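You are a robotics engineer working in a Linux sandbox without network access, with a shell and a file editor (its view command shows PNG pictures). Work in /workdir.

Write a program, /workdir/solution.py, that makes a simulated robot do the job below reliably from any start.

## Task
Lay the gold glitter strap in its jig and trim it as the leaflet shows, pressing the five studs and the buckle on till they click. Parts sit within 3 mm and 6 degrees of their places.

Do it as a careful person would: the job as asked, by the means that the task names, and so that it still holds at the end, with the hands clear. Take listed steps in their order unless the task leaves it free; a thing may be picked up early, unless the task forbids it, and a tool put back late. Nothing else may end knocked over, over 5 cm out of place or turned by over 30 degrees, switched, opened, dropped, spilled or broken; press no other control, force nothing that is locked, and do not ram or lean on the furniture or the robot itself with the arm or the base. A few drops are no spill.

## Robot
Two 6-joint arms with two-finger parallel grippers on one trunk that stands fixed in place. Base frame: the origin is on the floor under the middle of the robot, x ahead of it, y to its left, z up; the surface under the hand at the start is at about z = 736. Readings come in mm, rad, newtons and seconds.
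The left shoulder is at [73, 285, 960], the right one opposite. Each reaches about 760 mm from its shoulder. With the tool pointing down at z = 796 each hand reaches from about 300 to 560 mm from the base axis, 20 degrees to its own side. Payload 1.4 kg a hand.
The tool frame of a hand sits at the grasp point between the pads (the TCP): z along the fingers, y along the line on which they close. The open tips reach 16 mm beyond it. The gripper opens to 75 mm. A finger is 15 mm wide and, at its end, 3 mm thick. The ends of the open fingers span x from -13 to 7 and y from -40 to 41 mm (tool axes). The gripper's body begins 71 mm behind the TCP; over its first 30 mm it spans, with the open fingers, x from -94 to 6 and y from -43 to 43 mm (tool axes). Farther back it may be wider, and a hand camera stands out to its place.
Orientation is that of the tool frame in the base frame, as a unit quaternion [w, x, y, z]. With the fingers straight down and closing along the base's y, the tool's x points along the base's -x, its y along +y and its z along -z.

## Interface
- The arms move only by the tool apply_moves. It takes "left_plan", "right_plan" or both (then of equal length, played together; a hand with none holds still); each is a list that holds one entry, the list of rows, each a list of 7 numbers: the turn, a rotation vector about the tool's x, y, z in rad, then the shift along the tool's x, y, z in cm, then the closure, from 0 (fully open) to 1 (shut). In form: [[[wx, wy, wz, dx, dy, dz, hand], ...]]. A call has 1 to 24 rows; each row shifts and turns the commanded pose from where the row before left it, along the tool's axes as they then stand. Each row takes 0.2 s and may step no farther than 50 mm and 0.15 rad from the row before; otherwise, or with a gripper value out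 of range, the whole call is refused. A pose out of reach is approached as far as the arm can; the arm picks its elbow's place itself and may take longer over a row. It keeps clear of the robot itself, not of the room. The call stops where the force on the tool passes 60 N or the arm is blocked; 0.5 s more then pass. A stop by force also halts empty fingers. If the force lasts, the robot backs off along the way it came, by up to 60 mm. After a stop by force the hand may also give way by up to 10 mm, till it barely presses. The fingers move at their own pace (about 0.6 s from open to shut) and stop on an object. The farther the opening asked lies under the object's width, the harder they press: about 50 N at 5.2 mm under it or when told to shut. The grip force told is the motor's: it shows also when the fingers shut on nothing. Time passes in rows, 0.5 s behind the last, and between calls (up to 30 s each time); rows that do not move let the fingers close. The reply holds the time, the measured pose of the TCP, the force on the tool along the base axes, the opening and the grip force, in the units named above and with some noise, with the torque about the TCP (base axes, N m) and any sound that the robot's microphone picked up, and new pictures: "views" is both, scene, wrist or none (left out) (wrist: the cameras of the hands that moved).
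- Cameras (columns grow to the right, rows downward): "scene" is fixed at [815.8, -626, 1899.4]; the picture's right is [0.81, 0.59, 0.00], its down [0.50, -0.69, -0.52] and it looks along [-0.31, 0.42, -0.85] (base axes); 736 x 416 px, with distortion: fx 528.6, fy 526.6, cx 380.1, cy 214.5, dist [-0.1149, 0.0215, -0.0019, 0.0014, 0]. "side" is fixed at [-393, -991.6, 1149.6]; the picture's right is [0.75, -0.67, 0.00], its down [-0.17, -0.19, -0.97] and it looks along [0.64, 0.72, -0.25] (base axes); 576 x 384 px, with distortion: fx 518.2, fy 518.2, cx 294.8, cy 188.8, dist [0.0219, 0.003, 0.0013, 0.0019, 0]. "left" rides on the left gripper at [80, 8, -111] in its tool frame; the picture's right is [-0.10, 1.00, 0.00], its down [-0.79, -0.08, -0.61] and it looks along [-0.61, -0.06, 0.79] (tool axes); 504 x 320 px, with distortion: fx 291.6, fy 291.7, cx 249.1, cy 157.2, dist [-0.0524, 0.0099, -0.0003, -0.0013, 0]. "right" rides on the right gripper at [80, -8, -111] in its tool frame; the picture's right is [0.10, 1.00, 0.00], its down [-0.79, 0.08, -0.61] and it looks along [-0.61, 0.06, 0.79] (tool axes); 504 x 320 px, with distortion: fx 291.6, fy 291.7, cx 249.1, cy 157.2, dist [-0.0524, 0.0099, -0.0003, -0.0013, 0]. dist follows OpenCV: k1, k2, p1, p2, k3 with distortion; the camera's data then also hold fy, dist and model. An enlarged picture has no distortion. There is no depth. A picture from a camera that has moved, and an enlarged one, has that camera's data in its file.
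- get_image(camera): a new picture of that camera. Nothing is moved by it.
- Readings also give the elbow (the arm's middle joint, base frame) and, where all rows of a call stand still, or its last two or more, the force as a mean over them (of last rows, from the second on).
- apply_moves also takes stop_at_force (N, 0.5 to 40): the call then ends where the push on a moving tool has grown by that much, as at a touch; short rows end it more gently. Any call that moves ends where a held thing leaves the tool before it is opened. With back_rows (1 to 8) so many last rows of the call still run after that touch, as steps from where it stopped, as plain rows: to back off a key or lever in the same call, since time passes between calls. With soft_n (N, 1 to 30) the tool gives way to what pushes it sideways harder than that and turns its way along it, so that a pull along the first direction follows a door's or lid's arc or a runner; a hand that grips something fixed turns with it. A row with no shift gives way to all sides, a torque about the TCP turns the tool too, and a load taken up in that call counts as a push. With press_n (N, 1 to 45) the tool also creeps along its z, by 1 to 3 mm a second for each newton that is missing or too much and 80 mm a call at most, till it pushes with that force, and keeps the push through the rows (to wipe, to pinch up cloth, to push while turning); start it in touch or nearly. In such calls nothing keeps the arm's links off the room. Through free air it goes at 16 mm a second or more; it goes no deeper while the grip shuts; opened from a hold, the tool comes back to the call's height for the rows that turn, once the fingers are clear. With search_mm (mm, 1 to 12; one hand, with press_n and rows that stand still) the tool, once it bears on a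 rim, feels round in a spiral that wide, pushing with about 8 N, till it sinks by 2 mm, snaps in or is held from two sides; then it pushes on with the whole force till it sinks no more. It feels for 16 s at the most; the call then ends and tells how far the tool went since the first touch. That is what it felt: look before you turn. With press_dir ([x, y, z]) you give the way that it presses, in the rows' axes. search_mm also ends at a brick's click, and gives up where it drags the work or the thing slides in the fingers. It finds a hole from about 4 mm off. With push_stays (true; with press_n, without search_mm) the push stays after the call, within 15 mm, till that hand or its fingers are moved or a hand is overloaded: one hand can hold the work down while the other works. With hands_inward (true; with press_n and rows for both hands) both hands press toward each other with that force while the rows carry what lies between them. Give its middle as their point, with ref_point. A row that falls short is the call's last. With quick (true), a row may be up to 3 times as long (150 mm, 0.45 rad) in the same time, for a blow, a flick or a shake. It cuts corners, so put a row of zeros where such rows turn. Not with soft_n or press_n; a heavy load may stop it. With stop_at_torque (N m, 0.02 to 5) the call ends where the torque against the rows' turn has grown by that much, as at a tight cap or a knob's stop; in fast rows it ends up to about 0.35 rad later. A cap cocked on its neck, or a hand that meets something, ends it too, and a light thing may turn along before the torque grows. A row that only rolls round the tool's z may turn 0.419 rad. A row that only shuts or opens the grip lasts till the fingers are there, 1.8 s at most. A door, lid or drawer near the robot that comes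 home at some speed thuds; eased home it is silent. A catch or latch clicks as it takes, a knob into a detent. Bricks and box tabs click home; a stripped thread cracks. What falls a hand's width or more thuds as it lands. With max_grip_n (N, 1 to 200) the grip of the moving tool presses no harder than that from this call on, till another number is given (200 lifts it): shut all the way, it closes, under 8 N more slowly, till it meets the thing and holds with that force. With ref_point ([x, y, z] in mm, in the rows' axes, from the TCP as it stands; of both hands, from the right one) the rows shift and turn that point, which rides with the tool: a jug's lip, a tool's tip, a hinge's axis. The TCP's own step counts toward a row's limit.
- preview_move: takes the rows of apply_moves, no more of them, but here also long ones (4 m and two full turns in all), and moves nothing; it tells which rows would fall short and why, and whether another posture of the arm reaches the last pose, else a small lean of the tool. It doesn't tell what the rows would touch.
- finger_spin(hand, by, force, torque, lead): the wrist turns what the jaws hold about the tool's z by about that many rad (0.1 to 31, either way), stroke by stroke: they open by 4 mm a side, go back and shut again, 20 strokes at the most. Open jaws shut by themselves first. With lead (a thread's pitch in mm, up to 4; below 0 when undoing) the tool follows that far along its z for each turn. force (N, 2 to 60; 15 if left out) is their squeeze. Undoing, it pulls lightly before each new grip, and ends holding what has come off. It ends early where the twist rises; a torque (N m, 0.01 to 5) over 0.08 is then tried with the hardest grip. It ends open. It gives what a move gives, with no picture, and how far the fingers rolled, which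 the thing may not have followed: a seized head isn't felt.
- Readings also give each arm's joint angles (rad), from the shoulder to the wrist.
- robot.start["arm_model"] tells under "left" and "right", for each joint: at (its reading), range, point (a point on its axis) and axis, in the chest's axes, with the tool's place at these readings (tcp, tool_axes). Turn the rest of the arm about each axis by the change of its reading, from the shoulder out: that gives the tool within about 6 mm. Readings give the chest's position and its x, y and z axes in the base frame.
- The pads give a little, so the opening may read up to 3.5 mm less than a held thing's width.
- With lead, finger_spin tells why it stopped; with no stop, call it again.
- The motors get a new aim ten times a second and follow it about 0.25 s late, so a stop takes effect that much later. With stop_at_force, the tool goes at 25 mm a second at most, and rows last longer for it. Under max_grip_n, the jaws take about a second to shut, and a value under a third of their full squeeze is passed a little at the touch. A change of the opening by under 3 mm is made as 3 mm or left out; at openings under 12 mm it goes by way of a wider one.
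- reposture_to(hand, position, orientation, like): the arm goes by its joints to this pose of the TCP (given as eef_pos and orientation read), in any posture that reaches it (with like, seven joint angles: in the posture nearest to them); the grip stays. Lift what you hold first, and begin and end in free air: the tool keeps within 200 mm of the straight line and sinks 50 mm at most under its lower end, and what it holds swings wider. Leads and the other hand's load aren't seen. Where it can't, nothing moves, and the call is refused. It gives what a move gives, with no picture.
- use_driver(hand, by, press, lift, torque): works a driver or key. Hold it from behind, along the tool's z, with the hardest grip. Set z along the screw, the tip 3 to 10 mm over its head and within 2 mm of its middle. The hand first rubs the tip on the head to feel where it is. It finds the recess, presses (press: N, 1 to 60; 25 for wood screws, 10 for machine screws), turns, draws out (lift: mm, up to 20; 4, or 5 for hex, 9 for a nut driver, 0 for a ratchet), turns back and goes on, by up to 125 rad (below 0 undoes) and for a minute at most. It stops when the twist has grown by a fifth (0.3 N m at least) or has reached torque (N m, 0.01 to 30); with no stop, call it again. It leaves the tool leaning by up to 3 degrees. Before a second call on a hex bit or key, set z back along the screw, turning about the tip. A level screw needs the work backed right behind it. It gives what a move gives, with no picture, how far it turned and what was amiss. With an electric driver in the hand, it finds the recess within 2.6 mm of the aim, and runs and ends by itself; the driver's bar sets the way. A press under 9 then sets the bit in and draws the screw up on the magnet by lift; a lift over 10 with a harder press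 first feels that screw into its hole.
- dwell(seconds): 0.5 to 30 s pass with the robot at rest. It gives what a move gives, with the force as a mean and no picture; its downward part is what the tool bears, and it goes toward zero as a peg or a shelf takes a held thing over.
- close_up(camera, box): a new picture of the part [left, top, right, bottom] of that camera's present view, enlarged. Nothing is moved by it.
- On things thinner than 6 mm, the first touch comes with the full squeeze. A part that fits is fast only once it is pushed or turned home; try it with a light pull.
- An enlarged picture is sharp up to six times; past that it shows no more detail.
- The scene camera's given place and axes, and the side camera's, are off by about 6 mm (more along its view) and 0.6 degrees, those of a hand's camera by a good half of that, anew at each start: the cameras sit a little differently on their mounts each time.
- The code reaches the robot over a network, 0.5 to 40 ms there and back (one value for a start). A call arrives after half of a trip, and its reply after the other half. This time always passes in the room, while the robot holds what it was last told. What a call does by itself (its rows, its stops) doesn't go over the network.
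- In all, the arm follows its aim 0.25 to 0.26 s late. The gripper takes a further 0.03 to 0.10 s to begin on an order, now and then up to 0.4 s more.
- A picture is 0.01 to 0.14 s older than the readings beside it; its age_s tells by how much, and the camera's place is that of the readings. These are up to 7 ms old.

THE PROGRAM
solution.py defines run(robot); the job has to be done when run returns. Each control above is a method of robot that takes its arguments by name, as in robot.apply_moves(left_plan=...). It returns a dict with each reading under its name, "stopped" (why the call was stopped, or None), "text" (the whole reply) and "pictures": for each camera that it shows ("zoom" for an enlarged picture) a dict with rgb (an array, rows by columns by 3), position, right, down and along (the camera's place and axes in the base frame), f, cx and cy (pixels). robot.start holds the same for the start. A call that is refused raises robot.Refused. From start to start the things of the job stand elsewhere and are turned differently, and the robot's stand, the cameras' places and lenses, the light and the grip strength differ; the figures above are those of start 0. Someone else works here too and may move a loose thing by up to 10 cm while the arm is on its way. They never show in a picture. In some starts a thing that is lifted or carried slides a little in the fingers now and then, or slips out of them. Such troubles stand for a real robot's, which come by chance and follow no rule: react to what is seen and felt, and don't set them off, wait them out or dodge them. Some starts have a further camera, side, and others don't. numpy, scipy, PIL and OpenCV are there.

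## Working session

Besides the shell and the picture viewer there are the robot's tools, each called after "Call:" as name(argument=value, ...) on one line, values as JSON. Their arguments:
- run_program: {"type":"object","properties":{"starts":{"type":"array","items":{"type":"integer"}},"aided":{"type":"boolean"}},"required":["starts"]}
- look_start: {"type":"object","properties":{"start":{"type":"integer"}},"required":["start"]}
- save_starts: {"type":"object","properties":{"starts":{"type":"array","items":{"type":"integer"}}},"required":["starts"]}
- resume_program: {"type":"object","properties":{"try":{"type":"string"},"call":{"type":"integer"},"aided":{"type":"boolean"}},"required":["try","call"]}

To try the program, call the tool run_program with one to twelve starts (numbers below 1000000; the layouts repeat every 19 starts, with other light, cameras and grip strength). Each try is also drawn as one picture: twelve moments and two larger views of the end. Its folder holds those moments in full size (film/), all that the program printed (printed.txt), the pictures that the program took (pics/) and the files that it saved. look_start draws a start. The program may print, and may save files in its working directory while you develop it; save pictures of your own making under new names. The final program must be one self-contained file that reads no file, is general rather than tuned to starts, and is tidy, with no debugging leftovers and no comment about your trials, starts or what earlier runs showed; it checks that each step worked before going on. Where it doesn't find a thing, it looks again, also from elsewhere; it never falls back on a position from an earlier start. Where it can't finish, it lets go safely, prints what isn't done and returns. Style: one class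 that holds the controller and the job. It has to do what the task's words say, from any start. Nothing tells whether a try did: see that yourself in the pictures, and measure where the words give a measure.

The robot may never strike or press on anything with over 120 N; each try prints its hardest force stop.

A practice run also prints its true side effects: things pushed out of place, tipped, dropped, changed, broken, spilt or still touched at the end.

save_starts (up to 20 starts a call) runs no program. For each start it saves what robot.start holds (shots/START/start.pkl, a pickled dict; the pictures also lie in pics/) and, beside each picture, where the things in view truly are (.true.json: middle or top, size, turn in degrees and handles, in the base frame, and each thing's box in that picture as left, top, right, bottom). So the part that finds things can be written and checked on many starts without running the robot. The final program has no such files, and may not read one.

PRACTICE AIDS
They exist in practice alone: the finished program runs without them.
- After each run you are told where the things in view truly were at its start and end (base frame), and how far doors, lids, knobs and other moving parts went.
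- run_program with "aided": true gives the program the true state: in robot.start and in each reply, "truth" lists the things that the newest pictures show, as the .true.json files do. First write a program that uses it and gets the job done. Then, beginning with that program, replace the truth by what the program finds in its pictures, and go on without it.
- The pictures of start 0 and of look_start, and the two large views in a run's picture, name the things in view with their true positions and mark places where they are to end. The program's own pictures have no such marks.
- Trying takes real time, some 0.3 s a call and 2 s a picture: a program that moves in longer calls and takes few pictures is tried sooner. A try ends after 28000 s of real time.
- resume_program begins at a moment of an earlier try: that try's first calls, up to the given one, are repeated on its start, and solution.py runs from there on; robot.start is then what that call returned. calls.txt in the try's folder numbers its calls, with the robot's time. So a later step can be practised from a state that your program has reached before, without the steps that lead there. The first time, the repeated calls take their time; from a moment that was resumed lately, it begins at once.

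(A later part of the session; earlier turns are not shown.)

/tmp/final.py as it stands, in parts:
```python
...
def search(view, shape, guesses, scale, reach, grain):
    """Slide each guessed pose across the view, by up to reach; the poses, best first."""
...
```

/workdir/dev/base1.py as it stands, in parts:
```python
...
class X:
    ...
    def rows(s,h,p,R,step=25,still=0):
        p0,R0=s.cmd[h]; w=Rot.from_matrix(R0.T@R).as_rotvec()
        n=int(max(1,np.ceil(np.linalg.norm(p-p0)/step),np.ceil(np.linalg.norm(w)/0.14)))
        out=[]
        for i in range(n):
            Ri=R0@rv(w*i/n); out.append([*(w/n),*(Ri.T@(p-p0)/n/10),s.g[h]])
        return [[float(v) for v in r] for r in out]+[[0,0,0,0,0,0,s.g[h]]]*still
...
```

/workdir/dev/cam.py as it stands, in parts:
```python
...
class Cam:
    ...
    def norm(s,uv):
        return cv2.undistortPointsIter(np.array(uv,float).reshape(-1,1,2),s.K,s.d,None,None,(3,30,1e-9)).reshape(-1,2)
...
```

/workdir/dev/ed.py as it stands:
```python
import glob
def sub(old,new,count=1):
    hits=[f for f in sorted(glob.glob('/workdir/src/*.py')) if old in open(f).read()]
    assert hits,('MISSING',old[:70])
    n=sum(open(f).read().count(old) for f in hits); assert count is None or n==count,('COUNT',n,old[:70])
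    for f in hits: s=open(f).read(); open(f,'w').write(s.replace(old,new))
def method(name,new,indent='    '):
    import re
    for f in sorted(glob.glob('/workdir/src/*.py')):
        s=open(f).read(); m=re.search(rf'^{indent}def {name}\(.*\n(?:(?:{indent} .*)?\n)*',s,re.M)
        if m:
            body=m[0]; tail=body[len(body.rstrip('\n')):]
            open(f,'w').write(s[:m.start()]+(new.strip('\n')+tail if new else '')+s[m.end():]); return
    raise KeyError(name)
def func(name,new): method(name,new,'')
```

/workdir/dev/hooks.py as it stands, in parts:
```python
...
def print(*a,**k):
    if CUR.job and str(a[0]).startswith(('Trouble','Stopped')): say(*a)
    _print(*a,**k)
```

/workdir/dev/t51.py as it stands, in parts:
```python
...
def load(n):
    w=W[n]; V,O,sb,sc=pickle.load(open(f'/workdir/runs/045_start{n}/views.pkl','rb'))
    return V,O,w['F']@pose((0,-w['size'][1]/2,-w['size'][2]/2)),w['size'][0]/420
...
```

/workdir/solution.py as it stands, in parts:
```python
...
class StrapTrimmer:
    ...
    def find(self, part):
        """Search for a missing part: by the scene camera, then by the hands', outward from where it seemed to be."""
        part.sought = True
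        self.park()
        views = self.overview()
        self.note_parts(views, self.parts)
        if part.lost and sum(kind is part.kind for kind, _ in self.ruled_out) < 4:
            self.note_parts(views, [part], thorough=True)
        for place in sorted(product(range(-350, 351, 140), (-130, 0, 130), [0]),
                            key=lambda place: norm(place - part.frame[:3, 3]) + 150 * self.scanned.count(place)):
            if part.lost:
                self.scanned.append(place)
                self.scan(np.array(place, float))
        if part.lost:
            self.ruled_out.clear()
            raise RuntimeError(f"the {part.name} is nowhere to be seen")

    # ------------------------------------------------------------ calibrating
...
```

```bash
cd /workdir && sed -n 420,460p src/g_job.py && cat src/h_job.py
```

```text
    def sight_jig(self, arm):
        reach = 35 + 25 * self.first.rough if len(arm.sightings) < 3 else 12
        views = self.snap_along(arm, np.eye(4), reach)
        tilts = [(0, 0), (3, 0), (-3, 0), (0, 3), (0, -3)]
        guesses = [pose(z * UP, np.array([*tilt, yaw]) * DEG)
                   for z, yaw, tilt in product((0, -10, 10, -20, 20), (0, -3, 3, -6, 6), tilts)]
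        spread = (20, 20, 20, 0.1, 0.1, 0.1)
        fit = locate(views, self.jig.kind.shape, guesses[:reach * 4], self.scale, reach, spread, 1.5, 4)
        for grain in (1.5, 0.8):
            fit = refine(views, self.jig.kind.shape, fit.frame, self.scale, fit.frame, spread, grain)
        if fit.quality > 0.4 and np.trace(fit.doubt) < 2:
            seen = inv(views[0].camera) @ fit.frame
            seen[:3, 3] /= self.scale
            doubt = fit.doubt + np.diag(np.square((0.7, 0.7, 0.4, 0.003, 0.003, 0.003)))
            arm.sightings.append(Record(joints=views[0].joints, seen=seen, weight=inv(np.linalg.cholesky(doubt))))
            self.fit_arms()

    def fit_arms(self):
        """Fit the work's scale and each arm's base, camera mount and joint offsets to all sightings."""
        spread = np.r_[15, 15, 12, [3.5] * 3, [0.006] * 3, [0.04] * 6]
        first, arms = self.first, [arm for arm in self.arms if arm.tips or arm.sightings]

        def misses(values):
            self.scale, found = first.scale * (1 + (0.06 if first.rough else 0.02) * values[0]), []
            self.scene_base = pose(30 * first.rough * values[1:4], 0.05 * first.rough * values[4] * UP) @ first.base
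            for arm, errors in zip(arms, values[5:].reshape(-1, 15) * spread):
                arm.base = pose(errors[:3]) @ self.scene_base
                arm.mount, arm.offsets = nudged(arm.told_mount, errors[3:9]), errors[9:]
                if arm.tips:
                    found.append((apply(arm.mount, arm.tips.seen) - BETWEEN_TIPS) / 0.3)
                for sighting in arm.sightings:
                    seen = sighting.seen.copy()
                    seen[:3, 3] *= self.scale
                    jig = self.hand(arm, sighting.joints) @ arm.mount @ seen
                    found.append(sighting.weight @ twist_between(np.eye(4), jig))
            return np.concatenate([values, *found])

        misses(least_squares(misses, np.zeros(5 + 15 * len(arms)), loss="soft_l1", f_scale=2, max_nfev=25).x)
        if not first.rough:
            self.scene_base = pose(first.eye * (self.scale / first.scale - 1)) @ first.base

    # ------------------------------------------------------------ measuring parts

    def views_of(self, arm, part, frame, reach):
        if part is self.strap:
            return self.snap_along(arm, frame, reach)
        return [self.snap(arm, apply(frame, 5 * UP), self.scale * part.kind.radius + reach + 3)]

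    def shape_of(self, part, but=None):
        """The shape that a part shows: what is fast on the strap belongs to it, what is loose only hides."""
        fast, loose = [], []
        for trim in self.parts[part.step + 1:]:
            place = trim.place - part.place * (part is not self.strap)
            if part is self.strap and trim.clicked and trim.seated and trim is not but:
                fast.append((trim.kind.shape, place))
            elif trim.seated and (part is self.strap or not place[:2].any()):
                loose.append(lathe(product([trim.kind.radius + 2], (0.2, trim.kind.height))) + place)
        return joined(part.kind.shape, fast, loose)

    def sight(self, arm, part, frame, reach):
        """Measure a part that should lie within reach of a pose; whether it is there."""
        kind, shape, views = part.kind, self.shape_of(part), self.views_of(arm, part, frame, reach)
        if is_toppled(kind, frame):
            points = apply(frame, self.scale * shape.points)
            frame = pose((*points[:, :2].mean(0), points[:, 2].min()))
        if part is self.strap:
            turns = [np.array(turn) * reach / 600 for turn in product((0, -4, 4), (0, -1, 1), (0, -1, 1, -2, 2))]
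            depths, spread = (0, -reach / 2, reach / 2), (reach, reach, reach / 2, 0.1, 0.05, 0.1)
        else:
            turns = [yaw * UP for yaw in ((0,) if kind.round else (0, -0.12, 0.12, -0.25, 0.25, -0.4, 0.4))]
            depths, spread = (0,), (reach, reach, 3, 0.01, 0.01, 0.001 if kind.round else 0.2)
        ray = unit(frame[:3, 3] - views[0].camera[:3, 3])
        guesses = [pose(depth * ray) @ frame @ pose(turn=turn) for depth in depths for turn in turns]
        fit = locate(views, shape, guesses, self.scale, reach, spread, 0.7 + kind.radius / 150, 5)
        fit = refine(views, shape, fit.frame, self.scale, frame, spread, 0.4 + kind.radius / 300)
        if part is not self.strap and not part.seated:
            other = fit_slanted(views, kind, self.scale, [frame], reach + 2, 0.55 + kind.radius / 150)
            fit = other if other.quality > max(0.35, (1.7 if kind.round else 1.18) * fit.quality) else fit
        if fit.quality < GOOD_FIT * (1 if part is self.strap and part.seated else 1.6):  # the jig hides the strap's rim
            return False
        alike = fit.frame @ like_turns(kind)
        part.frame = alike[np.square(alike - part.frame).sum((1, 2)).argmin()]
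        part.lost, part.measured = False, True
        return True

    def sight_load(self, arm):
        """Measure how a hand holds its load, which may have slid or tipped between the fingers."""
        part, kind, shape = arm.load, arm.load.kind, self.shape_of(arm.load)
        views = self.views_of(arm, part, self.hand(arm) @ arm.held, 5)
        tool, grain = views[0].tool, 0.3 + kind.radius / 300
        part.frame, gripped = tool @ arm.held, tool @ arm.gripped
        yaws = (0,) if kind.round else np.array((0, -1, 1, -2, 2, -3, 3)) * 2 / (kind.radius + 5)
        tips = np.array((0, -1, 1, -2, 2, -3, 3, -4, 4)) * 2 / (kind.radius + 10)
        pivot = tool @ pose(apply(arm.held, self.scale * kind.grip_at + 3 * UP))
        still = [gripped @ pose(turn=yaw * UP) for yaw in yaws]
        moved = [raised(pivot @ pose(turn=(0, tip, 0)) @ inv(pivot) @ guess, -drop)
                 for drop, tip, guess in product(np.arange(0, 0.6 * kind.height, 4), tips, still)]
        fits = []
        for guesses, reach, spread in ((still, 4, (1.5, 1.5, 1.5, 0.015, 0.015)), (moved, 10, (2, 2, 8, 0.15, 0.15))):
            spread = (*spread, 0.001 if kind.round else 0.1)
            frame = locate(views, shape, guesses, self.scale, reach, spread, 1.8 * grain, reach // 2).frame
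            fits.append(refine(views, shape, frame, self.scale, gripped, spread, grain))
        slid = fits[1].quality > 1.2 * fits[0].quality
        if fits[int(slid)].quality < GOOD_FIT:
            raise RuntimeError(f"the {part.name} isn't seen in the hand")
        arm.held = inv(tool) @ fits[int(slid)].frame
        if slid:
            arm.gripped = arm.held

    def sight_seat(self, arm, part):
        """Measure what a part is set on: the jig, or the strap round its post."""
        if part is self.strap:
            support, shape = self.jig, self.jig.kind.shape
            views = self.snap_along(arm, support.known, 10)
        else:
            support, shape = self.strap, self.shape_of(self.strap, part)
            views = [self.snap(arm, apply(support.frame, self.scale * part.place * (1, 1, 0)), 65)]
        for view in views:
            cover(view, self.clouds(part, view.tool @ arm.held if arm.load else self.seat(part)), 1.5)
        spread = (4, 4, 0.8, 0.01, 0.01, 0.015)
        fit = locate(views, shape, [support.frame, support.known], self.scale, 7, spread, 1.0)
        fit = refine(views, shape, fit.frame, self.scale, support.known, spread, 0.6)
        if fit.quality < GOOD_FIT:
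            raise RuntimeError(f"the seat of the {part.name} isn't seen")
        support.frame = fit.frame

    def seat(self, part):
        support = self.jig if part is self.strap else self.strap
        return support.frame @ pose(self.scale * part.place, part.yaw * UP)

    def off_seat(self, part, frame):
        """How far a pose of a part is shifted and turned from its seat."""
        seat, period = self.seat(part), 2 * np.pi / part.kind.symmetry
        yaw = (heading(inv(seat) @ frame) + period / 2) % period - period / 2
        return frame[:3, 3] - seat[:3, 3], 0.0 if part.kind.round else yaw

    # ------------------------------------------------------------ planning

    def grips(self, part):
        """The ways to hold a part. The strap is held by its tall post, or by the stud on that."""
        if part is self.strap:
            stacked = sum(trim.seated for trim in self.parts[1:3]) + self.parts[3].clicked
            part.kind.grip_at[2], width = ((10, 5), (14, 5), (22, 5), (22.3, 15))[stacked]
            part.kind.widths = dict.fromkeys(part.kind.widths, width)
        return grips_on(part.kind, self.scale, part.frame)

    def grip_costs(self, arm, part, frame, opening):
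        """The strain of each way to hold a part at a pose, with the fingers opened by so much."""
        grips = self.grips(part)
        costs = np.zeros(grips.tools.shape[:2])
        for width in set(grips.widths):
            tools = frame @ grips.tools[grips.widths == width]
            costs[grips.widths == width] = self.strain(arm, tools.reshape(-1, 4, 4), width + opening, part).reshape(
                tools.shape[:2])
        return costs + grips.costs[:, None]

    def free_spots(self, part):
        """Poses on the bare table where a part can wait for another grip, or from which a stud falls upright."""
        ends, yaws = (np.linspace(-105, 105, 8), range(0, 360, 30)) if part is self.strap else ([0], [0])
        spots = np.array(level_poses(product(range(-280, 281, 40), range(-140, 101, 30), [0]), yaws))
        centres = spots[:, None, :3, 3] + spots[:, None, :3, 0] * np.c_[ends] + 20 * UP
        room = clearance(self.obstacles(part), centres, min(part.kind.radius, 20), 25, floor=False)
        room = np.minimum(room, centres[..., 1].min(1) - TABLE_TOP[0][1] - 30)
        spots = spots[room >= min(25, np.sort(room)[-12])]
        if is_toppled(part.kind, part.frame):
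            slants = [pose(turn=yaw * DEG * UP) @ slanted(part.kind, self.scale, lean(part.frame) - righting * DEG)
                      for yaw, righting in product(range(0, 360, 45), (42, 60))]
            spots = np.vstack(spots[:, None] @ slants)
        return spots

    def plan(self, part):
        """The easiest way to take a part to its seat, or to a spot from where that is easier."""
        grips, spots = self.grips(part), self.free_spots(part)
        tools = spots[:, None, None] @ grips.tools[:, ::part.kind.symmetry // 12 or 1]
        at_seat = [2 * self.grip_costs(arm, part, self.seat(part), 11).min(1) for arm in self.arms]
        at_spots = [self.strain(arm, tools.reshape(-1, 4, 4)).reshape(tools.shape[:3]).min(2) for arm in self.arms]
        onward = np.hstack([spot + seat for spot, seat in zip(at_spots, at_seat)]).min(1)
        if is_toppled(part.kind, part.frame):
            at_seat, onward = np.full(np.shape(at_seat), np.inf), 0
        onward += 2.3 * 3 ** part.halts + norm(spots[:, :2, 3], axis=1) / 500
        moves = []
        for arm, seat, spot in zip(self.arms, at_seat, at_spots):
            here = self.grip_costs(arm, part, part.frame, 12)
            costs = here.min(1) + np.vstack([seat, 0.3 * spot + onward[:, None]])
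            stop, way = np.unravel_index(costs.argmin(), costs.shape)
            moves.append(Record(cost=costs.min(), arm=arm, tool=grips.tools[way, here[way].argmin()],
                                width=grips.widths[way], halt=spots[stop - 1] if stop else None))
        move = min(moves, key=lambda move: move.cost)
        if np.isinf(move.cost):
            self.rule_out(part, part.frame)
            raise RuntimeError(f"the {part.name} is out of reach")
        return move

    def plan_in_place(self, part, frame):
        """The easiest grip on a part at a pose, if it may be with the arm that is at work."""
        grips = self.grips(part)
        costs = np.array([self.grip_costs(arm, part, frame, 10) + 1.5 * arm.parked for arm in self.arms])
        side, way, turn = np.unravel_index(costs.argmin(), costs.shape)
        return Record(arm=self.arms[side], tool=grips.tools[way, turn], width=grips.widths[way])

    def easiest(self, arm, frames):
        """The strain of the easiest way to bring the load to any of these poses, and the load's pose for it."""
        frames = (frames[:, None] @ like_turns(arm.load.kind)).reshape(-1, 4, 4)
        costs = self.strain(arm, frames @ inv(arm.held), self.gap(arm) + 12, arm.load) + 10 * lean(frames)
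        return costs.min(), frames[costs.argmin()]

    # ------------------------------------------------------------ handling parts

    def fetch(self, part):
        """Go to a loose part and lift it; if it lies otherwise than thought, only note how it lies."""
        move, planned = self.plan(part), part.frame
        arm = move.arm
        arm.gap = OPEN
        try:
            self.travel(arm, raised(planned @ move.tool, LIFT))
        except RuntimeError:
            if part.troubles > 1:
                self.confirm(arm, part)
            raise
        self.confirm(arm, part)
        if not part.lost and apart(planned, part.frame) < 18:
            self.grasp(move, part)
            part.halt = move.halt
            self.lift(arm)

    def grasp(self, move, part):
        arm, planned = move.arm, part.frame
        arm.gap = min(move.width + 14, OPEN)
        for height, within, reach in ((28 if part is self.strap else 18, 2, 8), (4, 1.5, 4)):
            self.settle(arm, raised(part.frame @ move.tool, height), within)
            if not self.sight(arm, part, part.frame, reach) or apart(planned, part.frame) > 18:
                raise RuntimeError(f"the {part.name} isn't under the fingers")
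            self.settle(arm, raised(part.frame @ move.tool, height), 2.5)
        self.settle(arm, part.frame @ move.tool, 1.2)
        self.set_gap(arm, 0)
        if not max(2.0, move.width - 5) < self.gap(arm) < move.width + 2:
            raise RuntimeError(f"the fingers missed the {part.name}")
        held = inv(self.hand(arm)) @ part.frame
        arm.load, arm.troubles = part, 0
        arm.gripped = arm.held = pose((0, -apply(held, self.scale * part.kind.grip_at)[1], 0)) @ held

    def release(self, arm):
        """Open the fingers as far as their neighbours allow, and lift the hand."""
        part, hand, arm.load = arm.load, self.hand(arm), None
        if part:
            part.frame = hand @ arm.held
        gaps = self.gap(arm) + np.array([8, 11, 15, 20])
        self.set_gap(arm, min(gaps, key=lambda gap: self.strain(arm, raised(hand, 3)[None], gap, part)[0] - gap / 6))
        self.lift(arm)

    def set_down(self, arm, spots):
        """Leave the load on the table. A stud that was toppled has to be sought anew, by its colour."""
        part, toppled = arm.load, is_toppled(arm.load.kind, arm.load.frame)
        cost, frame = self.easiest(arm, spots)
        if np.isinf(cost):
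            raise RuntimeError(f"there is no place to leave the {part.name}")
        self.travel(arm, raised(frame @ inv(arm.held), LIFT))
        self.settle(arm, raised(frame @ inv(arm.held), 18), 2.5)
        self.lower(arm, 24)
        self.release(arm)
        part.lost, part.halts = toppled, part.halts + (not toppled)

    def deliver(self, arm, part):
        """Bring the load to its halt or, if this grip allows it, into its seat."""
        self.sight_load(arm)
        halt, part.halt = part.halt, None
        cost, frame = self.easiest(arm, (self.seat(part) if halt is None else halt)[None])
        if cost > 8 * 2 ** part.halts or is_toppled(part.kind, part.frame):
            return self.set_down(arm, self.free_spots(part))
        if halt is not None:
            return self.set_down(arm, halt[None])
        self.travel(arm, raised(frame @ inv(arm.held), LIFT))
        self.engage(arm, part, inv(self.seat(part)) @ frame)
        part.seated, self.strap.checked = True, False
        if part.clicks:
            self.press(arm, part, arm.held[:3, 3])
        else:
            self.bed_in(arm, part)
        self.release(arm)

    def engage(self, arm, part, turn):
        """Dab the load lightly on its seat, correcting by what the camera sees, until it sinks in."""
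        top = self.scale * part.slide
        for height, within in ((top + 10, 2.5), (top + 4, 1.5)):
            self.settle(arm, raised(self.seat(part) @ turn @ inv(arm.held), height), within)
            self.sight_load(arm)
            self.sight_seat(arm, part)
        touch = raised(self.seat(part) @ turn, top)
        self.settle(arm, raised(touch @ inv(arm.held), 3), 1.2)
        lead = arm.aim - self.joints(arm)
        depth, force = (6, 0.6) if top > 10 else (3, 3)  # a push would drag a part aside that slides far
        path = [self.solve(arm, raised(touch @ inv(arm.held), height)) + lead for height in (13, 13, 7, 3, 0, -depth)]
        path = np.array(path + [self.push(arm, path[-1], force * way, arm.held[:3, 3])
                                for way in (-UP, *circle(1 / 3, -1, count=6), -UP)])
        aims = [np.zeros(3)] * 4 + [*circle(1.2, 0, count=4), *circle(2.2, 0, count=6)]
        for attempt, aim in enumerate(aims):
            self.send(arm, path if attempt else path[3:])
            self.sight_seat(arm, part)
            hand = self.hand(arm)
            shift, yaw = self.off_seat(part, hand @ arm.held)
            if part.clicked or norm(shift[:2]) + abs(yaw) * part.span < 2.5 and shift[2] < top - 2.3:
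                return
            ray = (hand @ arm.held - hand @ arm.mount)[:3, 3]
            shift = shift + ray * np.clip(top - shift[2], -2, 2) / ray[2]
            path += self.wrist_step(arm, 0.7 * (aim - shift), -0.7 * yaw)
            path[:2] += LIFT_LEAD * min(1, norm(shift[:2]) / 10) ** 2  # far off, the load may hang behind its post
            path[5:] += (path[4] - path[3]) / 2 * (norm(shift[:2]) < 1)  # well aimed, it may have stopped short
        raise RuntimeError(f"the {part.name} doesn't go into its seat")

    def bed_in(self, arm, part):
        """Push the strap or a ring gently down into its seat, and turn it straight."""
        self.lower(arm, max(0, self.off_seat(part, self.hand(arm) @ arm.held)[0][2]) + 3)
        for _ in range(5):
            self.sight_load(arm)
            self.sight_seat(arm, part)
            yaw = self.off_seat(part, self.hand(arm) @ arm.held)[1]
            if abs(yaw) < 1.5 * DEG:
                break
            self.send(arm, [arm.aim + self.wrist_step(arm, (0, 0), -yaw)])
        self.bear_down(arm, 2.5)

    def press(self, arm, part, point, most=48):
        """Bear down on a part, as straight as the arm can and ever harder, till it clicks; then ease off."""
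        joints = self.joints(arm)
        way = min(np.vstack([circle(slant, -1) for slant in (0, 0.06, 0.12, 0.18, 0.24, 0.3)]), key=lambda way: max(
            1.05, effort(arm.side, joints, self.push(arm, joints, (1.25 * most - 8) * way, point))))
        for force in (12, 22, 31, 38, 44, 49, *range(54, most + 10, 3)):
            if part.clicked or self.force(arm) > most:
                break
            aim, now = self.push(arm, joints, force * way, point), self.joints(arm)
            self.send(arm, np.linspace(arm.aim, now + (aim - now) / max(1, effort(arm.side, now, aim)), 3)[1:])
        self.bear_down(arm, 0.4 * self.force(arm))
        self.bear_down(arm, 5)

    def press_on_top(self, part):
        """Press a part that stands on its posts home with the tips of the nearly shut fingers."""
        height = self.scale * (part.kind.height - part.kind.grip_at[2]) + 2.5
        move = self.plan_in_place(part, raised(self.seat(part), height))
        arm = move.arm
        arm.gap = 2
        self.travel(arm, raised(self.seat(part) @ move.tool, LIFT))
        for lift, within in ((14, 2.5), (5, 1.5)):
            self.settle(arm, raised(self.seat(part) @ move.tool, height + lift), within)
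            self.sight_seat(arm, part)
        self.settle(arm, raised(self.seat(part) @ move.tool, height + 3), 1.2)
        self.lower(arm, 7)
        point = apply(inv(self.hand(arm)) @ self.seat(part), height * UP)
        self.press(arm, part, point, min(48 + 3 * part.troubles, 54))
        if not part.clicked:
            raise RuntimeError(f"the {part.name} doesn't click")
        self.lift(arm)

    def overlook(self):
        """Bring a hand to where its camera sees the whole jig from one side; that arm."""
        ways = np.array(list(product(range(50, 131, 10), (-15, 0, 15, 30)))) * DEG
        tools = np.array([hand_pose((0, 0, BED), yaw, tilt) @ pose(-85 * UP) for yaw, tilt in ways])
        costs = np.array([self.strain(arm, tools, OPEN) + 5 * np.cos(ways[:, 0]) ** 2 + 3 * arm.parked
                          for arm in self.arms])
        side, way = np.unravel_index(costs.argmin(), costs.shape)
        arm = self.arms[side]
        if apart(self.hand(arm), tools[way]) > 22:
            arm.gap = OPEN
            self.travel(arm, tools[way])
        return arm

    def inspect(self, part):
        """Look whether a part sits as it should; if it doesn't, see to it."""
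        arm = self.overlook()
        self.sight_seat(arm, part)
        part.lost = not any(self.sight(arm, part, self.seat(part), reach) for reach in (8, 15))
        shift, yaw = self.off_seat(part, part.frame)
        if part is self.strap:
            ends = np.outer((-1, 1), (part.span, 0, 0))
            part.seated = np.abs(apply(part.frame, ends) - apply(self.seat(part), ends)).max() < 2.5
        else:
            part.seated = norm(shift[:2]) < 4 and shift[2] < 6
        if part.lost or not part.seated:
            part.seated = part.clicked = False
        elif part.clicks and not part.clicked:
            self.strap.checked = False
            self.press_on_top(part)
        elif not part.clicks and abs(yaw) > 3 * DEG:
            self.strap.checked = False
            move = self.plan_in_place(part, part.frame)
            self.travel(move.arm, raised(part.frame @ move.tool, LIFT))
            self.grasp(move, part)
            self.bed_in(move.arm, part)
            self.release(move.arm)
        else:
            part.checked, part.turns = True, 0
            part.known = pose(part.frame[:3, 3], heading(part.frame) * UP)

    # ------------------------------------------------------------ the job

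    def prepare(self):
        """Find the jig, calibrate the arms on it, and note what stands and lies round it."""
        self.find_jig()
        hand_views = []
        self.note_parts(self.survey(hand_views), [self.strap])
        for arm in self.arms[::-1]:
            self.calibrate(arm)
            hand_views.append(self.face_leaflet(arm))
        self.note_parts(self.survey(hand_views), self.parts)

    def advance(self, part):
        """Do the next thing that a part needs. Once the strap is off the table, all that is missing is sought."""
        arm = next((arm for arm in self.arms if arm.load), None)
        missing = [other for other in self.parts if other.lost and (other is part or part.step and not other.sought)]
        if arm and (arm.load is not part or arm.troubles > 1):
            self.set_down(arm, self.free_spots(arm.load))
        elif arm:
            self.deliver(arm, part)
        elif part.seated:
            self.inspect(part)
        elif missing:
            self.find(missing[0])
        else:
            self.fetch(part)

    def back_off(self):
        """After a trouble: stop pushing, feel whether the load is still there, and draw the hand up."""
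        for arm in self.arms:
            if not arm.parked:
                arm.troubles += 1
                self.ill_poses.append(self.hand(arm))
                self.send(arm, [self.joints(arm)] * 4)
                if arm.load and self.gap(arm) < 2:
                    arm.load.seated, arm.load = True, None  # it may have fallen into its seat: look there first
                if arm.gap == 0 and (not arm.load or arm.load.seated):
                    self.release(arm)
                elif self.hand(arm)[2, 3] < 2 * LIFT:
                    self.lift(arm)
                self.renew_aim(arm)

    def complete(self):
        """Go through all parts in their order, till each is seen to sit right; whether that took only looks."""
        for part in self.parts:
            part.checked = False
        steps, troubled = 0, False
        while part := next((part for part in self.parts if not part.checked), None):
            steps, part.turns = steps + 1, part.turns + 1
            if part.troubles > 11 or part.turns > 60:
                raise RuntimeError(f"the {part.name} can't be set")
            try:
                if troubled:
                    self.back_off()
                troubled = False
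                self.advance(part)
            except RuntimeError as trouble:
                print(f"Trouble with the {part.name}: {trouble}")
                part.troubles += 1
                troubled, self.strap.checked = True, False
        return steps == len(self.parts)

    def withdraw(self):
        """Leave what is held on the table and take the hands away."""
        for _ in range(4):
            with suppress(RuntimeError, self.robot.Refused):
                self.back_off()
                for arm in self.arms:
                    if arm.load:
                        self.set_down(arm, self.free_spots(arm.load))
                return self.park()

    def work(self):
        try:
            self.prepare()
            if not any(self.complete() for _ in range(7)):  # work on one part may disturb those before it
                raise RuntimeError("no look finds all parts right at once")
            print("Done: the strap lies in its jig with all its trims on.")
        except Exception as trouble:
            print(f"Stopped: {trouble}. Not done:", ", ".join(part.name for part in self.parts if not part.checked))
        finally:
            self.withdraw()


def run(robot):
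    StrapTrimmer(robot).work()
```

```bash
cd /workdir && cat dev/hooks.py dev/wrap.py dev/state.py dev/mk.sh; cat dev/exp.py; cat dev/calls.py; ls runs/057_start173; grep -n -i "left the\|slip\|leaves" runs/057_start173/calls.txt | head
```

```text
FORCE=0
TR=[]; FITS=[]; _refine=refine; CUR=Record(job=None,recent=[])
def say(*a):
    j=CUR.job; TR.append(f'{len(j.robot.log)} '+' '.join(' '.join(f'{x:.2f}' if isinstance(x,float) else str(x) for x in a).split()))
    if not getattr(CUR,'replay',0): open('trace.txt','a').write(TR[-1]+'\n')
def refine(views,shape,frame,scale,prior,spread,grain):
    f=_refine(views,shape,frame,scale,prior,spread,grain); CUR.last=Record(views=views,shape=shape,fit=f,scale=scale,prior=prior,spread=spread,grain=grain); CUR.recent=CUR.recent[-30:]+[CUR.last]; return f
def keep(tag,l=None):
    l=l or CUR.last; l.tag=f'{len(CUR.job.robot.log)} {tag} {l.fit.quality:.2f}'
    if getattr(CUR,'replay',0) and (CUR.replay==1 or len(CUR.job.robot.log) in CUR.replay): l.views=[Record(**{**vars(v),'cover':v.cover.copy()}) for v in l.views]; FITS.append(l)
    return l
def tw(a,b): return twist_between(a,b)*[1,1,1,57.3,57.3,57.3]
class Dev(StrapTrimmer):
    def __init__(s,r): CUR.job=s; s.verbose=False; s.t0=_t.time(); s.brief=[]; s.pecking=0; super().__init__(r)
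    def verdict(s):
        T=[t for _,_,o in s.robot.log for t in o.get('truth') or []]; last=lambda w:[t for t in T if w in t['name']][-1]
        if not T or not s.leaflet: return ''
        y=last('glitter')['yaw']; lf=[t for t in T if 'leaf' in t['name']]; st=last('glitter')
        F=inv(pose(st['centre'],y*DEG*UP))@pose(lf[0]['centre'],lf[0]['yaw']*DEG*UP); e=(s.leaflet[0].mean(0)-apply(F,(0,-19,0)))[:2].round()
        return f"yaws {[(last(w)['yaw']-y+o+p/2)%p-p/2 for w,o,p in (('large',0,60),('small',30,60),('buckle',0,180))]} leaf err {e} moved {np.ptp([t['centre'] for t in lf],axis=0).max()}"
    def finish(s): print(' '.join(s.brief),s.verdict(),'| real',round(_t.time()-s.t0),'cpu',round(_t.process_time()))
    def fitline(s,tag,l=None,*x):
        l=keep(tag,l); say(' ',tag,'q',float(l.fit.quality),tw(l.prior,l.fit.frame).round(1),'sd',round(float(np.sqrt(np.diag(l.fit.doubt))[:3].max()),1),*x)
    def sight_jig(s,arm): super().sight_jig(arm); s.jq=getattr(s,'jq',[])+[f'{len(s.robot.log)}:{keep("jig").fit.quality:.2f}']
    def first_views(s):
        for i,v in enumerate(super().first_views()):
            if i: s.brief.append('HAND')
            elif FORCE:
                for w in v: w.rgb=w.rgb*0
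            yield v
    def prepare(s): super().prepare(); say('JIG',float(s.scale),float(s.first.scale),tw(s.first.base,s.scene_base).round(1),'leaf',s.leaflet[0].mean(0).round(),round(np.ptp(s.leaflet[0][:,2])),'missing',[p.name for p in s.parts if p.lost])
    def calibrate(s,arm):
        super().calibrate(arm); say('CAL',arm.name,'scale',f'{s.scale:.4f}','off',(arm.offsets/DEG).round(1),'mount',tw(arm.told_mount,arm.mount).round(1),*s.jq); s.jq=[]
    def sight(s,arm,part,*a):
        CUR.recent=[]; o=super().sight(arm,part,*a); l=min(CUR.recent,key=lambda l:norm(l.fit.frame[:3,3]-part.frame[:3,3])) if o else max(CUR.recent,key=lambda l:l.fit.quality); l.prior=a[0]; s.fitline("see",l,*([] if o else ["NO"])); return o
    def sight_load(s,arm,*a):
        g=arm.gripped
        try: return super().sight_load(arm,*a)
        finally:
            L=[l for l in CUR.recent if l.grain==CUR.last.grain][-2:]; k=int(g is not arm.gripped)
            s.fitline('load',L[k],'alt',float(L[1-k].fit.quality),*(['SLID',tw(g,arm.gripped).round(1)] if k else []))
            if k: s.brief.append('slid')
    def sight_seat(s,arm,part):
        try: return super().sight_seat(arm,part)
        finally:
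            if arm.load: sh,yaw=s.off_seat(part,s.hand(arm)@arm.held); s.fitline('seat',None,'OFF',sh.round(1),round(yaw/DEG,1),s.true_rel(part),'F',s.reading[arm.name+'_ft_force'][2]); s.pecking+=1
            else: s.fitline('seat',None,s.true_rel(part))
    def plan(s,part):
        m=super().plan(part); say('PLAN',part.name,m.arm.name,float(m.cost),'tilt',round(np.arcsin(-m.tool[2,0])/DEG),'at',part.frame[:3,3].round(),round(lean(part.frame)/DEG),'halt',None if m.halt is None else m.halt[:2,3],'t',s.reading['time_s']); s.brief.append(f'[{part.step}{m.arm.name[0]}'+'T'*int(is_toppled(part.kind,part.frame))); return m
    def find(s,part): say('FIND',part.name); s.brief.append('FIND'); super().find(part)
    def settle(s,arm,goal,within,*a):
        n=len(s.robot.log); super().settle(arm,goal,within,*a)
        if within<1.3 or len(s.robot.log)-n>7: say('  settle',len(s.robot.log)-n,tw(goal,s.hand(arm)).round(1))
    def set_gap(s,arm,gap):
        super().set_gap(arm,gap)
        if not gap: say('  gap',s.gap(arm),s.reading[arm.name+'_grasp_force'])
    def listen(s,r):
        if r.get('heard') or r.get('stopped'): say('HEARD',r.get('heard'),r.get('stopped')); s.brief.append(str(r.get('heard') or 'STOP'))
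        return super().listen(r)
    def send(s,arm,path):
        super().send(arm,path)
        if s.verbose: say('    ',tw(s.verbose[0],s.hand(arm)).round(1),s.reading[arm.name+'_ft_force'],s.gap(arm))
    def true_rel(s,part):
        T=s.robot.truth
        if not T or part is s.strap: return ''
        st=[t for t in T if 'glitter' in t['name']]
        if not st: return ''
        F=pose(st[0]['centre'],st[0]['yaw']*DEG*UP)@pose((0,0,-13.75*s.scale))
        R=[(apply(inv(F),np.array(t['centre'])-t['size'][2]/2*UP)-s.scale*part.place,t['tilt']) for t in T if part.name.split()[-2:][0] in t['name'] or part.name.split()[0] in t['name']]
        if not R: return ''
        r=min(R,key=lambda r:norm(r[0])); return f'true {r[0].round(1)} {r[1]}'
    def engage(s,arm,part,turn):
        s.inject(arm,'jig'); s.pecking=-2; H=s.hand(arm); say('ENGAGE q',s.joints(arm).round(2),'yaw',round(np.arctan2(-H[1,0],-H[0,0])/DEG))
        try: return super().engage(arm,part,turn)
        finally: s.brief.append(f'p{s.pecking}')
    def press(s,arm,part,*point):
        s.verbose=[s.hand(arm)]; n=len(s.robot.log); say('PRESS','grip' if arm.load else 'top')
        try: return super().press(arm,part,*point)
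        finally: s.verbose=False; s.brief.append(('F' if arm.load else 'TOP')+str(round(max(o[arm.name+'_ft_force'][2] for _,_,o in s.robot.log[n:]))) if not getattr(CUR,'replay',0) else '')
    def inspect(s,part):
        say('INSPECT',part.name); super().inspect(part); o=part.checked
        sh,yaw=s.off_seat(part,part.frame); say('  ->',part.step,o,sh.round(1),round(yaw/DEG,1))
        if not o: s.brief.append(f'BAD{part.step}')
        return o
    def inject(s,arm,where):
        import os
        if not os.path.exists('/workdir/dev/inject') and not getattr(CUR,'inject',0): return
        if not hasattr(s,'todo'):
            rng=np.random.default_rng(int(s.robot.start['left_eef_pos'][0]*10+s.robot.start['right_eef_pos'][2]*1000)); s.todo={int(k):rng.choice(['mid','jig']) for k in rng.permutation(9)[:4]}
        if arm.load and s.todo.get(arm.load.step)==where:
            del s.todo[arm.load.step]; say('DROP',where); s.brief.append('DROP'+where); g=1-(s.gap(arm)+6)/75
            s.reading=s.robot.apply_moves(**{arm.name+'_plan':[[[0]*6+[g]]*3+[[0]*6+[1]]*3]})
    def deliver(s,arm,part):
        if part.halt is None and getattr(s,'todo',{}).get(part.step)=='mid':
            H=s.hand(arm); s.send(arm,[s.solve(arm,pose(-H[:3,3]*(.4,.4,-.2))@H)])
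        s.inject(arm,'mid'); super().deliver(arm,part)
    def back_off(s): say('BACKOFF'); s.brief.append('BACK'); super().back_off()
_print=print
def print(*a,**k):
    if CUR.job and str(a[0]).startswith(('Trouble','Stopped')): say(*a)
    _print(*a,**k)

# ======== dev wrapper
import pickle,time as _t,traceback
np.set_printoptions(precision=2,suppress=True,linewidth=200)
class Tap:
    def __init__(s,r): s.r=r; s.start=r.start; s.Refused=r.Refused; s.log=[]; s.truth=r.start.get('truth')
    def __getattr__(s,n):
        def f(**kw):
            o=getattr(s.r,n)(**kw); s.truth=o.get('truth') or s.truth
            e=dict(o); e['pictures']={k:{a:b for a,b in p.items() if a!='rgb'} for k,p in (o.get('pictures') or {}).items()}
            s.log.append((n,kw,e)); return o
        return f
exec(open('/workdir/dev/hooks.py').read())
def run(robot):
    open('hooks.py','w').write(open('/workdir/dev/hooks'+'.py').read())
    tap=Tap(robot); resumed=robot.start.get('time_s',1)>0
    if resumed:
        exp=open('/workdir/dev/exp.py').read(); open('exp.py','w').write(exp)
        q=open('/workdir/dev/queue.txt').read().split(); open('/workdir/dev/queue.txt','w').write(' '.join(q[1:] or q)); print(q[0])
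        tap.start,state=pickle.load(open(f'/workdir/dev/states/{q[0]}.pkl','rb'))
    job=Dev(tap)
    try:
        if resumed: vars(job).update(state); exec(exp,globals()); experiment(job)
        elif __import__('os').path.exists('/workdir/dev/fresh'): exec(open('/workdir/dev/exp.py').read(),globals()); experiment(job)
        else: job.work()
    except Exception: print(traceback.format_exc()[-400:])
    finally:
        pickle.dump((tap.start,tap.log),open('log.pkl','wb')); job.finish()
# python3 dev/state.py RUN n1 n2.. : dump job state after call n (next call should be a picture) -> dev/states/RUN_time.pkl
from replay import *
d=rundir(sys.argv[1]); N=list(map(int,sys.argv[2:])); os.makedirs('/workdir/dev/states',exist_ok=True)
G={}; src=open(d+'/solution.py').read().replace('/workdir/dev/hooks.py',d+'/hooks.py'); exec(src,G)
G['CUR'].replay=[-1]
class R(Replay):
    def __getattr__(s,n):
        g=Replay.__getattr__(s,n)
        def f(**kw):
            if len(s.log) in N:
                t=s.L[len(s.log)-1][2].get('time_s'); print(len(s.log),t,'next',n)
                pickle.dump((s.start,{k:v for k,v in vars(job).items() if k!='robot'}),open(f'/workdir/dev/states/{os.path.basename(d)}_{len(s.log)}.pkl','wb'))
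            return g(**kw)
        return f
job=G['Dev'](R(d,max(N)+1))
try: job.work()
except End: pass
cd /workdir; cat src/*.py dev/wrap.py > solution.py; python3 -c "import ast;ast.parse(open('solution.py').read())"; mkdir -p bak; cat src/*.py > bak/$(date +%d%H%M).py
def experiment(s):
    for step,troubles in ((4,1),(4,2),(4,2),(4,2),(3,2),(3,2),(3,1)):
        p=s.parts[step]; was=p.clicked; p.clicked=False; p.troubles=troubles
        try: s.inspect(s.strap); s.inspect(p)
        except RuntimeError as e: print(e); s.back_off()
        p.clicked|=was
    s.withdraw()
# python3 dev/calls.py RUN a b : raw readings of calls a..b (1-based count as in trace)
from replay import *
d=rundir(sys.argv[1]); s,L=pickle.load(open(d+'/log.pkl','rb'))
for i in range(int(sys.argv[2]),int(sys.argv[3])+1):
    n,k,o=L[i-1]
    if n=='apply_moves':
        a=[x for x in k if x.endswith('_plan')][0][:-5]
        print(i,a[0],len(k[a+'_plan'][0]),np.array(o[a+'_eef_pos']),np.array(o[a+'_ft_force']),o[a+'_finger_gap'],round(75*(1-k[a+'_plan'][0][-1][6]),1),o[a+'_grasp_force'],o.get('heard',''))
calls.txt
film
film.png
pics
printed.txt
solution.py
```

```bash
cd /workdir && head -5 runs/057_start173/printed.txt; for r in 042_start42 042_start50 048_start94 048_start98 056_start161 057_start169; do echo == $r; grep -i trouble runs/$r/printed.txt | head -4; done; cat dev/track.py
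```

```text
Trouble with the first red stud: stopped in row 5 (left hand): the held thing left the tool; the commanded pose is now the measured one
Trouble with the first red stud: the first red stud is nowhere to be seen
Trouble with the first red stud: the first red stud is nowhere to be seen
Trouble with the first red stud: the first red stud is nowhere to be seen
Trouble with the first red stud: the first red stud is nowhere to be seen
== 042_start42
Trouble with the first teal stud: stopped in row 9 (left hand): the held thing left the tool; the commanded pose is now the measured one
Trouble with the buckle: stopped in row 18 (right hand): the held thing left the tool; the commanded pose is now the measured one
== 042_start50
Trouble with the buckle: stopped in row 8 (left hand): the held thing left the tool; the commanded pose is now the measured one
== 048_start94
Trouble with the buckle: stopped in row 21 (left hand): the held thing left the tool; the commanded pose is now the measured one
== 048_start98
Trouble with the buckle: stopped in row 9 (right hand): the held thing left the tool; the commanded pose is now the measured one
== 056_start161
Trouble with the first red stud: stopped in row 12 (right hand): the held thing left the tool; the commanded pose is now the measured one
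== 057_start169
Trouble with the yellow stud: stopped in row 15 (right hand): the held thing left the tool; the commanded pose is now the measured one
Trouble with the second teal stud: the arm can't follow its path
import pickle,sys,glob
d=sorted(glob.glob('/workdir/runs/*'+sys.argv[1]))[-1]
s,L=pickle.load(open(d+'/log.pkl','rb')); last={}
for i,(n,k,o) in enumerate(L):
    T=[t for t in o.get('truth') or [] if sys.argv[2] in t['name']]
    c=[([round(x) for x in t['centre']],t['tilt']) for t in T]
    if T and c!=last and int(sys.argv[3])<=i+1<=int(sys.argv[4]): print(i+1,c); last=c
```

```bash
cd /workdir && python3 - <<'EOF'
import pickle,glob,numpy as np
for d in sorted(glob.glob('runs/04[2-9]_start*')+glob.glob('runs/05*_start*')):
    try: t=open(d+'/printed.txt').read()
    except: continue
    if 'left the tool' not in t: continue
    try: s,L=pickle.load(open(d+'/log.pkl','rb'))
    except: print(d,'no log'); continue
    for i,(n,k,o) in enumerate(L):
        if o.get('stopped') and 'left the tool' in o['stopped']:
            a=[x for x in k if x.endswith('_plan')][0][:-5]; rows=np.array(k[a+'_plan'][0])
            r=int(o['stopped'].split('row ')[1].split()[0])
            print(d,i+1,a,'row',r,'of',len(rows),'speed',(np.linalg.norm(rows[max(0,r-4):r,3:6],axis=1)*50).round(),'at',o[a+'_eef_pos'],'gap',o[a+'_finger_gap'])
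EOF
cd dev; python3 track.py 042_start42 teal 1 2000 | head -30; grep -n "apply_moves" ../runs/057_start173/calls.txt | sed -n 1,3p
```

```text
runs/042_start42 305 left row 9 of 24 speed [46. 43. 41. 40.] at [320.4, -41.0, 815.4] gap 0.0
runs/042_start42 674 right row 18 of 20 speed [127. 127. 127.  43.] at [331.3, 52.3, 827.0] gap 0.0
runs/042_start50 554 left row 8 of 24 speed [38. 36. 35. 33.] at [526.8, 171.3, 819.2] gap 0.0
runs/043_start38 119 left row 3 of 3 speed [57. 57. 30.] at [388.8, 48.3, 789.3] gap 0.0
runs/046_start70 460 right row 16 of 18 speed [39. 39. 30. 31.] at [390.5, 24.5, 848.4] gap 0.0
runs/048_start94 523 left row 21 of 22 speed [49. 35. 35. 35.] at [279.6, -90.4, 805.4] gap 0.0
runs/048_start98 577 right row 9 of 10 speed [20. 25. 35. 50.] at [535.7, -363.6, 793.2] gap 0.0
runs/056_start161 no log
runs/057_start169 no log
runs/057_start173 no log
1 [([449, -235, 748], 0), ([281, -87, 748], 0)]
303 [([449, -235, 748], 0), ([281, -86, 793], 0)]
305 [([449, -235, 748], 0), ([294, 16, 749], 90)]
361 [([447, -235, 791], 0), ([294, 16, 749], 90)]
363 [([365, 37, 819], 2), ([294, 16, 749], 90)]
364 [([368, 42, 794], 0), ([294, 16, 749], 90)]
365 [([371, 45, 768], 1), ([294, 16, 749], 90)]
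366 [([371, 46, 748], 1), ([294, 16, 749], 90)]
367 [([371, 46, 748], 0), ([294, 16, 749], 90)]
386 [([371, 46, 793], 0), ([294, 16, 749], 90)]
388 [([453, 53, 825], 0), ([294, 16, 749], 90)]
389 [([455, 52, 797], 1), ([294, 16, 749], 90)]
390 [([452, 53, 793], 0), ([294, 16, 749], 90)]
393 [([453, 53, 790], 1), ([294, 16, 749], 90)]
394 [([452, 53, 787], 1), ([294, 16, 749], 90)]
397 [([451, 55, 783], 0), ([294, 16, 749], 90)]
399 [([455, 53, 783], 1), ([294, 16, 749], 90)]
401 [([451, 53, 777], 1), ([294, 16, 749], 90)]
403 [([451, 53, 777], 0), ([294, 16, 749], 90)]
404 [([451, 53, 776], 0), ([294, 16, 749], 90)]
405 [([451, 53, 776], 1), ([294, 16, 749], 90)]
407 [([451, 53, 776], 0), ([294, 16, 749], 90)]
469 [([451, 53, 776], 0), ([294, 17, 792], 90)]
471 [([451, 53, 776], 0), ([454, 108, 817], 61)]
472 [([451, 53, 776], 0), ([600, 280, 796], 31)]
473 [([451, 53, 776], 0), ([605, 279, 769], 31)]
474 [([451, 53, 776], 0), ([609, 279, 752], 31)]
475 [([451, 53, 776], 0), ([602, 276, 748], 0)]
502 [([451, 53, 776], 0), ([600, 275, 748], 0)]
503 [([451, 53, 776], 0), ([600, 276, 791], 0)]
1:1 5.8 s apply_moves
2:2 8.5 s apply_moves
3:3 13.6 s apply_moves
```

```bash
cd /workdir && grep -c "nowhere to be seen" runs/04[2-9]_*/printed.txt runs/05*/printed.txt | grep -v ":0"; python3 - <<'EOF'
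import pickle,glob,re
for d in sorted(glob.glob('runs/04[4-9]_start*')+glob.glob('runs/05*_start*')):
    try: t=open(d+'/printed.txt').read()
    except: continue
    try: s,L=pickle.load(open(d+'/log.pkl','rb'))
    except: continue
    for i,(n,k,o) in enumerate(L):
        m=re.search(r'.{0,60}(short by|leant on).{0,140}',o.get('text',''))
        if m: print(d[5:],i+1,m.group(0))
EOF
```

```text
runs/049_start110/printed.txt:1
runs/049_start113/printed.txt:1
runs/057_start173/printed.txt:11
044_start61 488 the right forearm leant on something, up to 6 N
044_start62 275 w 1 (row 1: the arm can't take that pose from this posture; short by 0.0 mm and 0.052 rad)
044_start65 340 w 1 (row 1: the arm can't take that pose from this posture; short by 0.0 mm and 0.052 rad)
046_start74 538 w 1 (row 1: the arm can't take that pose from this posture; short by 0.0 mm and 0.052 rad)
046_start74 660 w 1 (row 1: the arm can't take that pose from this posture; short by 0.0 mm and 0.07 rad)
047_start81 301 w 1 (row 1: the arm can't take that pose from this posture; short by 0.0 mm and 0.052 rad)
047_start84 369 w 1 (row 1: the arm can't take that pose from this posture; short by 0.0 mm and 0.052 rad)
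047_start87 503 w 1 (row 1: the arm can't take that pose from this posture; short by 0.0 mm and 0.052 rad)
050_start119 300 w 1 (row 1: the arm can't take that pose from this posture; short by 0.0 mm and 0.052 rad)
051_start122 167 arm can: row 3 (row 3: the arm would meet the robot's body; short by 6.0 mm and 0.0 rad)
051_start122 181 arm can: row 2 (row 2: the arm would meet the robot's body; short by 5.0 mm and 0.0 rad)
051_start122 195 arm can: row 1 (row 1: the arm would meet the robot's body; short by 5.0 mm and 0.0 rad)
053_start150 482 w 1 (row 1: the arm can't take that pose from this posture; short by 0.0 mm and 0.052 rad)
053_start150 622 w 1 (row 1: the arm can't take that pose from this posture; short by 0.0 mm and 0.07 rad)
```

```bash
cd /workdir && for p in "053_start150 482" "053_start150 622" "050_start119 300" "047_start87 503"; do set -- $p; echo "== $p"; awk -v n=$2 '$1>=n-6 && $1<=n+8' runs/$1/trace.txt | cut -c1-150; done; python3 - <<'EOF'
import pickle,numpy as np
for d,i in (('053_start150',482),('050_start119',300),('047_start87',503)):
    s,L=pickle.load(open(f'/workdir/runs/{d}/log.pkl','rb'))
    n,k,o=L[i-1]; a=[x for x in k if x.endswith('_plan')][0][:-5]
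    print(d,len(k[a+'_plan'][0]),np.round(k[a+'_plan'][0][:2],3),o[a+'_joint angles'])
print(o['text'][:600])
EOF
```

```text
== 053_start150 482
476 [ 1.8 -1.3 -2.5 -0.2 -0.4 -0.1] [0.3, -0.3, 14.3] 13.70
477 [ 3.7 -3.2 -4.8 -0.1 -1. -0.3] [0.7, -1.5, 20.3] 13.70
478 [ 4.1 -6. -8.6 -1.1 -0.9 -0.5] [0.0, 1.0, 28.6] 13.70
479 HEARD snap None
479 [ 3.2 -8.3 -15.6 -1.7 -0.7 -0.5] [-1.6, 1.0, 32.4] 13.70
480 [ 2. -3.1 -5. -0.1 -0.7 -0.5] [-2.3, 2.2, 15.8] 13.70
481 [ 0.9 -1.6 -1.9 0.3 -0.8 -0.5] [0.2, -0.2, 5.9] 13.70
483 Trouble with the second teal stud: the arm can't follow its path
483 BACKOFF
486 INSPECT strap
== 053_start150 622
616 [ 2.9 -2.3 -4.2 -0.5 -0.3 -0.5] [-1.3, 2.0, 20.5] 13.90
617 [ 3.2 -4.8 -7.3 -0.9 -0.4 -0.7] [-2.5, 3.0, 26.9] 13.90
618 [ 2.6 -7.5 -14. -1.6 -0.3 -0.8] [-1.6, 2.5, 31.5] 13.90
619 HEARD snap None
619 [ 2.7 -8.4 -16.1 -1.8 -0.2 -0.8] [-2.0, 2.8, 37.6] 13.90
620 [ 2.5 -3.2 -5.3 -0.5 -0.2 -0.6] [-1.0, 0.8, 18.4] 13.90
621 [ 2.2 -1.6 -2. -0.2 0. -0.5] [-3.9, 2.6, 5.0] 13.90
623 Trouble with the second red stud: the arm can't follow its path
623 BACKOFF
626 INSPECT strap
630 seat q 0.57 [-1.3 0.2 1.1 -0.2 -0.2 0.2] sd 0.10
== 050_start119 300
294 seat q 0.56 [-3.8 -1.8 -1. 0.2 0.2 0.1] sd 0.30 OFF [0.2 1. 1.7] 0.00 true [-0.4 -0.2 3. ] 1 F 2.20
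294 PRESS grip
295 [ 1. 0.5 -1.2 -0.1 0.1 -0.1] [2.8, 2.6, 11.1] 14.30
296 [ 1.3 -0. -3.7 -0.3 0. -0.1] [-3.0, 0.7, 19.2] 14.30
297 HEARD snap None
297 [ 2. -2.1 -8.1 -0.8 -0.2 0. ] [-0.9, 2.1, 28.9] 14.30
298 [ 0.9 0.3 -3.1 0. 0. 0. ] [1.7, 2.3, 13.9] 14.30
299 [ 1.5 0.8 -1.8 0.1 -0. 0.2] [-3.2, -1.7, 6.4] 14.30
301 Trouble with the yellow stud: the arm can't follow its path
301 BACKOFF
304 INSPECT strap
308 seat q 0.57 [ 3. 0.8 1.3 -0.2 0.2 -0.2] sd 0.10
== 047_start87 503
497 [-0. -0.7 -1.7 -0.1 0. -0.1] [-0.7, 0.1, 11.3] 33.20
498 [ 0.1 -1.8 -3.6 0. 0.1 -0.1] [2.4, 2.6, 20.9] 33.00
499 [ 2.6 -3.9 -8.3 -0.8 -0.6 -0.2] [-0.2, 0.2, 28.4] 33.00
500 HEARD snap None
500 [ 3.4 -5.6 -13.4 -0.8 -0.8 -0.1] [-0.1, 0.7, 31.8] 33.20
501 [ 0.1 -1.3 -3.9 0.4 0.1 -0.3] [-2.8, -2.6, 14.4] 33.20
502 [ 0.1 0. -1.7 0.7 0.4 -0.3] [-2.5, -2.0, 6.3] 33.20
504 Trouble with the buckle: the arm can't follow its path
504 BACKOFF
507 INSPECT strap
511 seat q 0.62 [ 1.1 -0.2 1.1 -0.4 0.3 -0. ] sd 0.10
053_start150 3 [[ 0.    -0.    -0.     0.     0.     0.     0.551]
 [ 0.    -0.    -0.     0.     0.     0.     0.551]] [0.677, 0.997, 0.0, 1.122, 0.941, 1.593, -1.428]
050_start119 3 [[-0.    -0.     0.    -0.     0.     0.     0.543]
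 [-0.    -0.     0.    -0.     0.     0.     0.543]] [0.543, 0.965, 0.0, 1.1, 1.061, 1.585, -1.808]
047_start87 3 [[ 0.    -0.    -0.     0.     0.     0.     0.357]
 [ 0.    -0.    -0.     0.     0.     0.     0.357]] [0.852, 0.969, 0.0, 1.129, 0.862, 1.714, 0.778]
time_s: 717.6
left_eef_pos: [204.4, 535.2, 986.2]
left_orientation: [-0.007, -0.483, 0.875, -0.008]
left_ft_force: [2.4, 2.3, 0.8]
left_mean force: [1.44, 1.74, 0.35]
left_wrist_torque: [0.04, 0.04, 0.01]
left_finger_gap: 75.0
left_grasp_force: 0.1
left_joint angles: [-1.023, 0.201, 0.0, 1.583, 1.377, 1.564, -0.012]
left_elbow: [98.0, 362.0, 1219.1]
right_eef_pos: [379.5, 74.7, 793.2]
right_orientation: [0.114, -0.029, 0.993, 0.016]
right_ft_force: [1.9, 1.8, 0.7]
right_mean force: [1.01, 1.66, 0.49]
right_wrist_torque: [-0.03, 0.0, 0.01]
right_finger_gap: 48.0
right_grasp_force: 0.1
right_joi
```

```bash
cd /workdir/dev && python3 - <<'EOF'
from ed import *
sub('''            self.ruled_out.clear()
            raise RuntimeError(f"the {part.name} is nowhere to be seen")''','''            self.ruled_out.clear()
            part.troubles += 2
            raise RuntimeError(f"the {part.name} is nowhere to be seen")''')
EOF
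cd /workdir && cat src/*.py > solution.py && cp solution.py bak/final3.py && diff bak/final2.py solution.py; awk 'length>120' solution.py | wc -l; python3 -c "import ast;ast.parse(open('solution.py').read())"; grep -n "open(\|pickle\|exec(" solution.py
```

```text
1099a1100
>             part.troubles += 2
0
```

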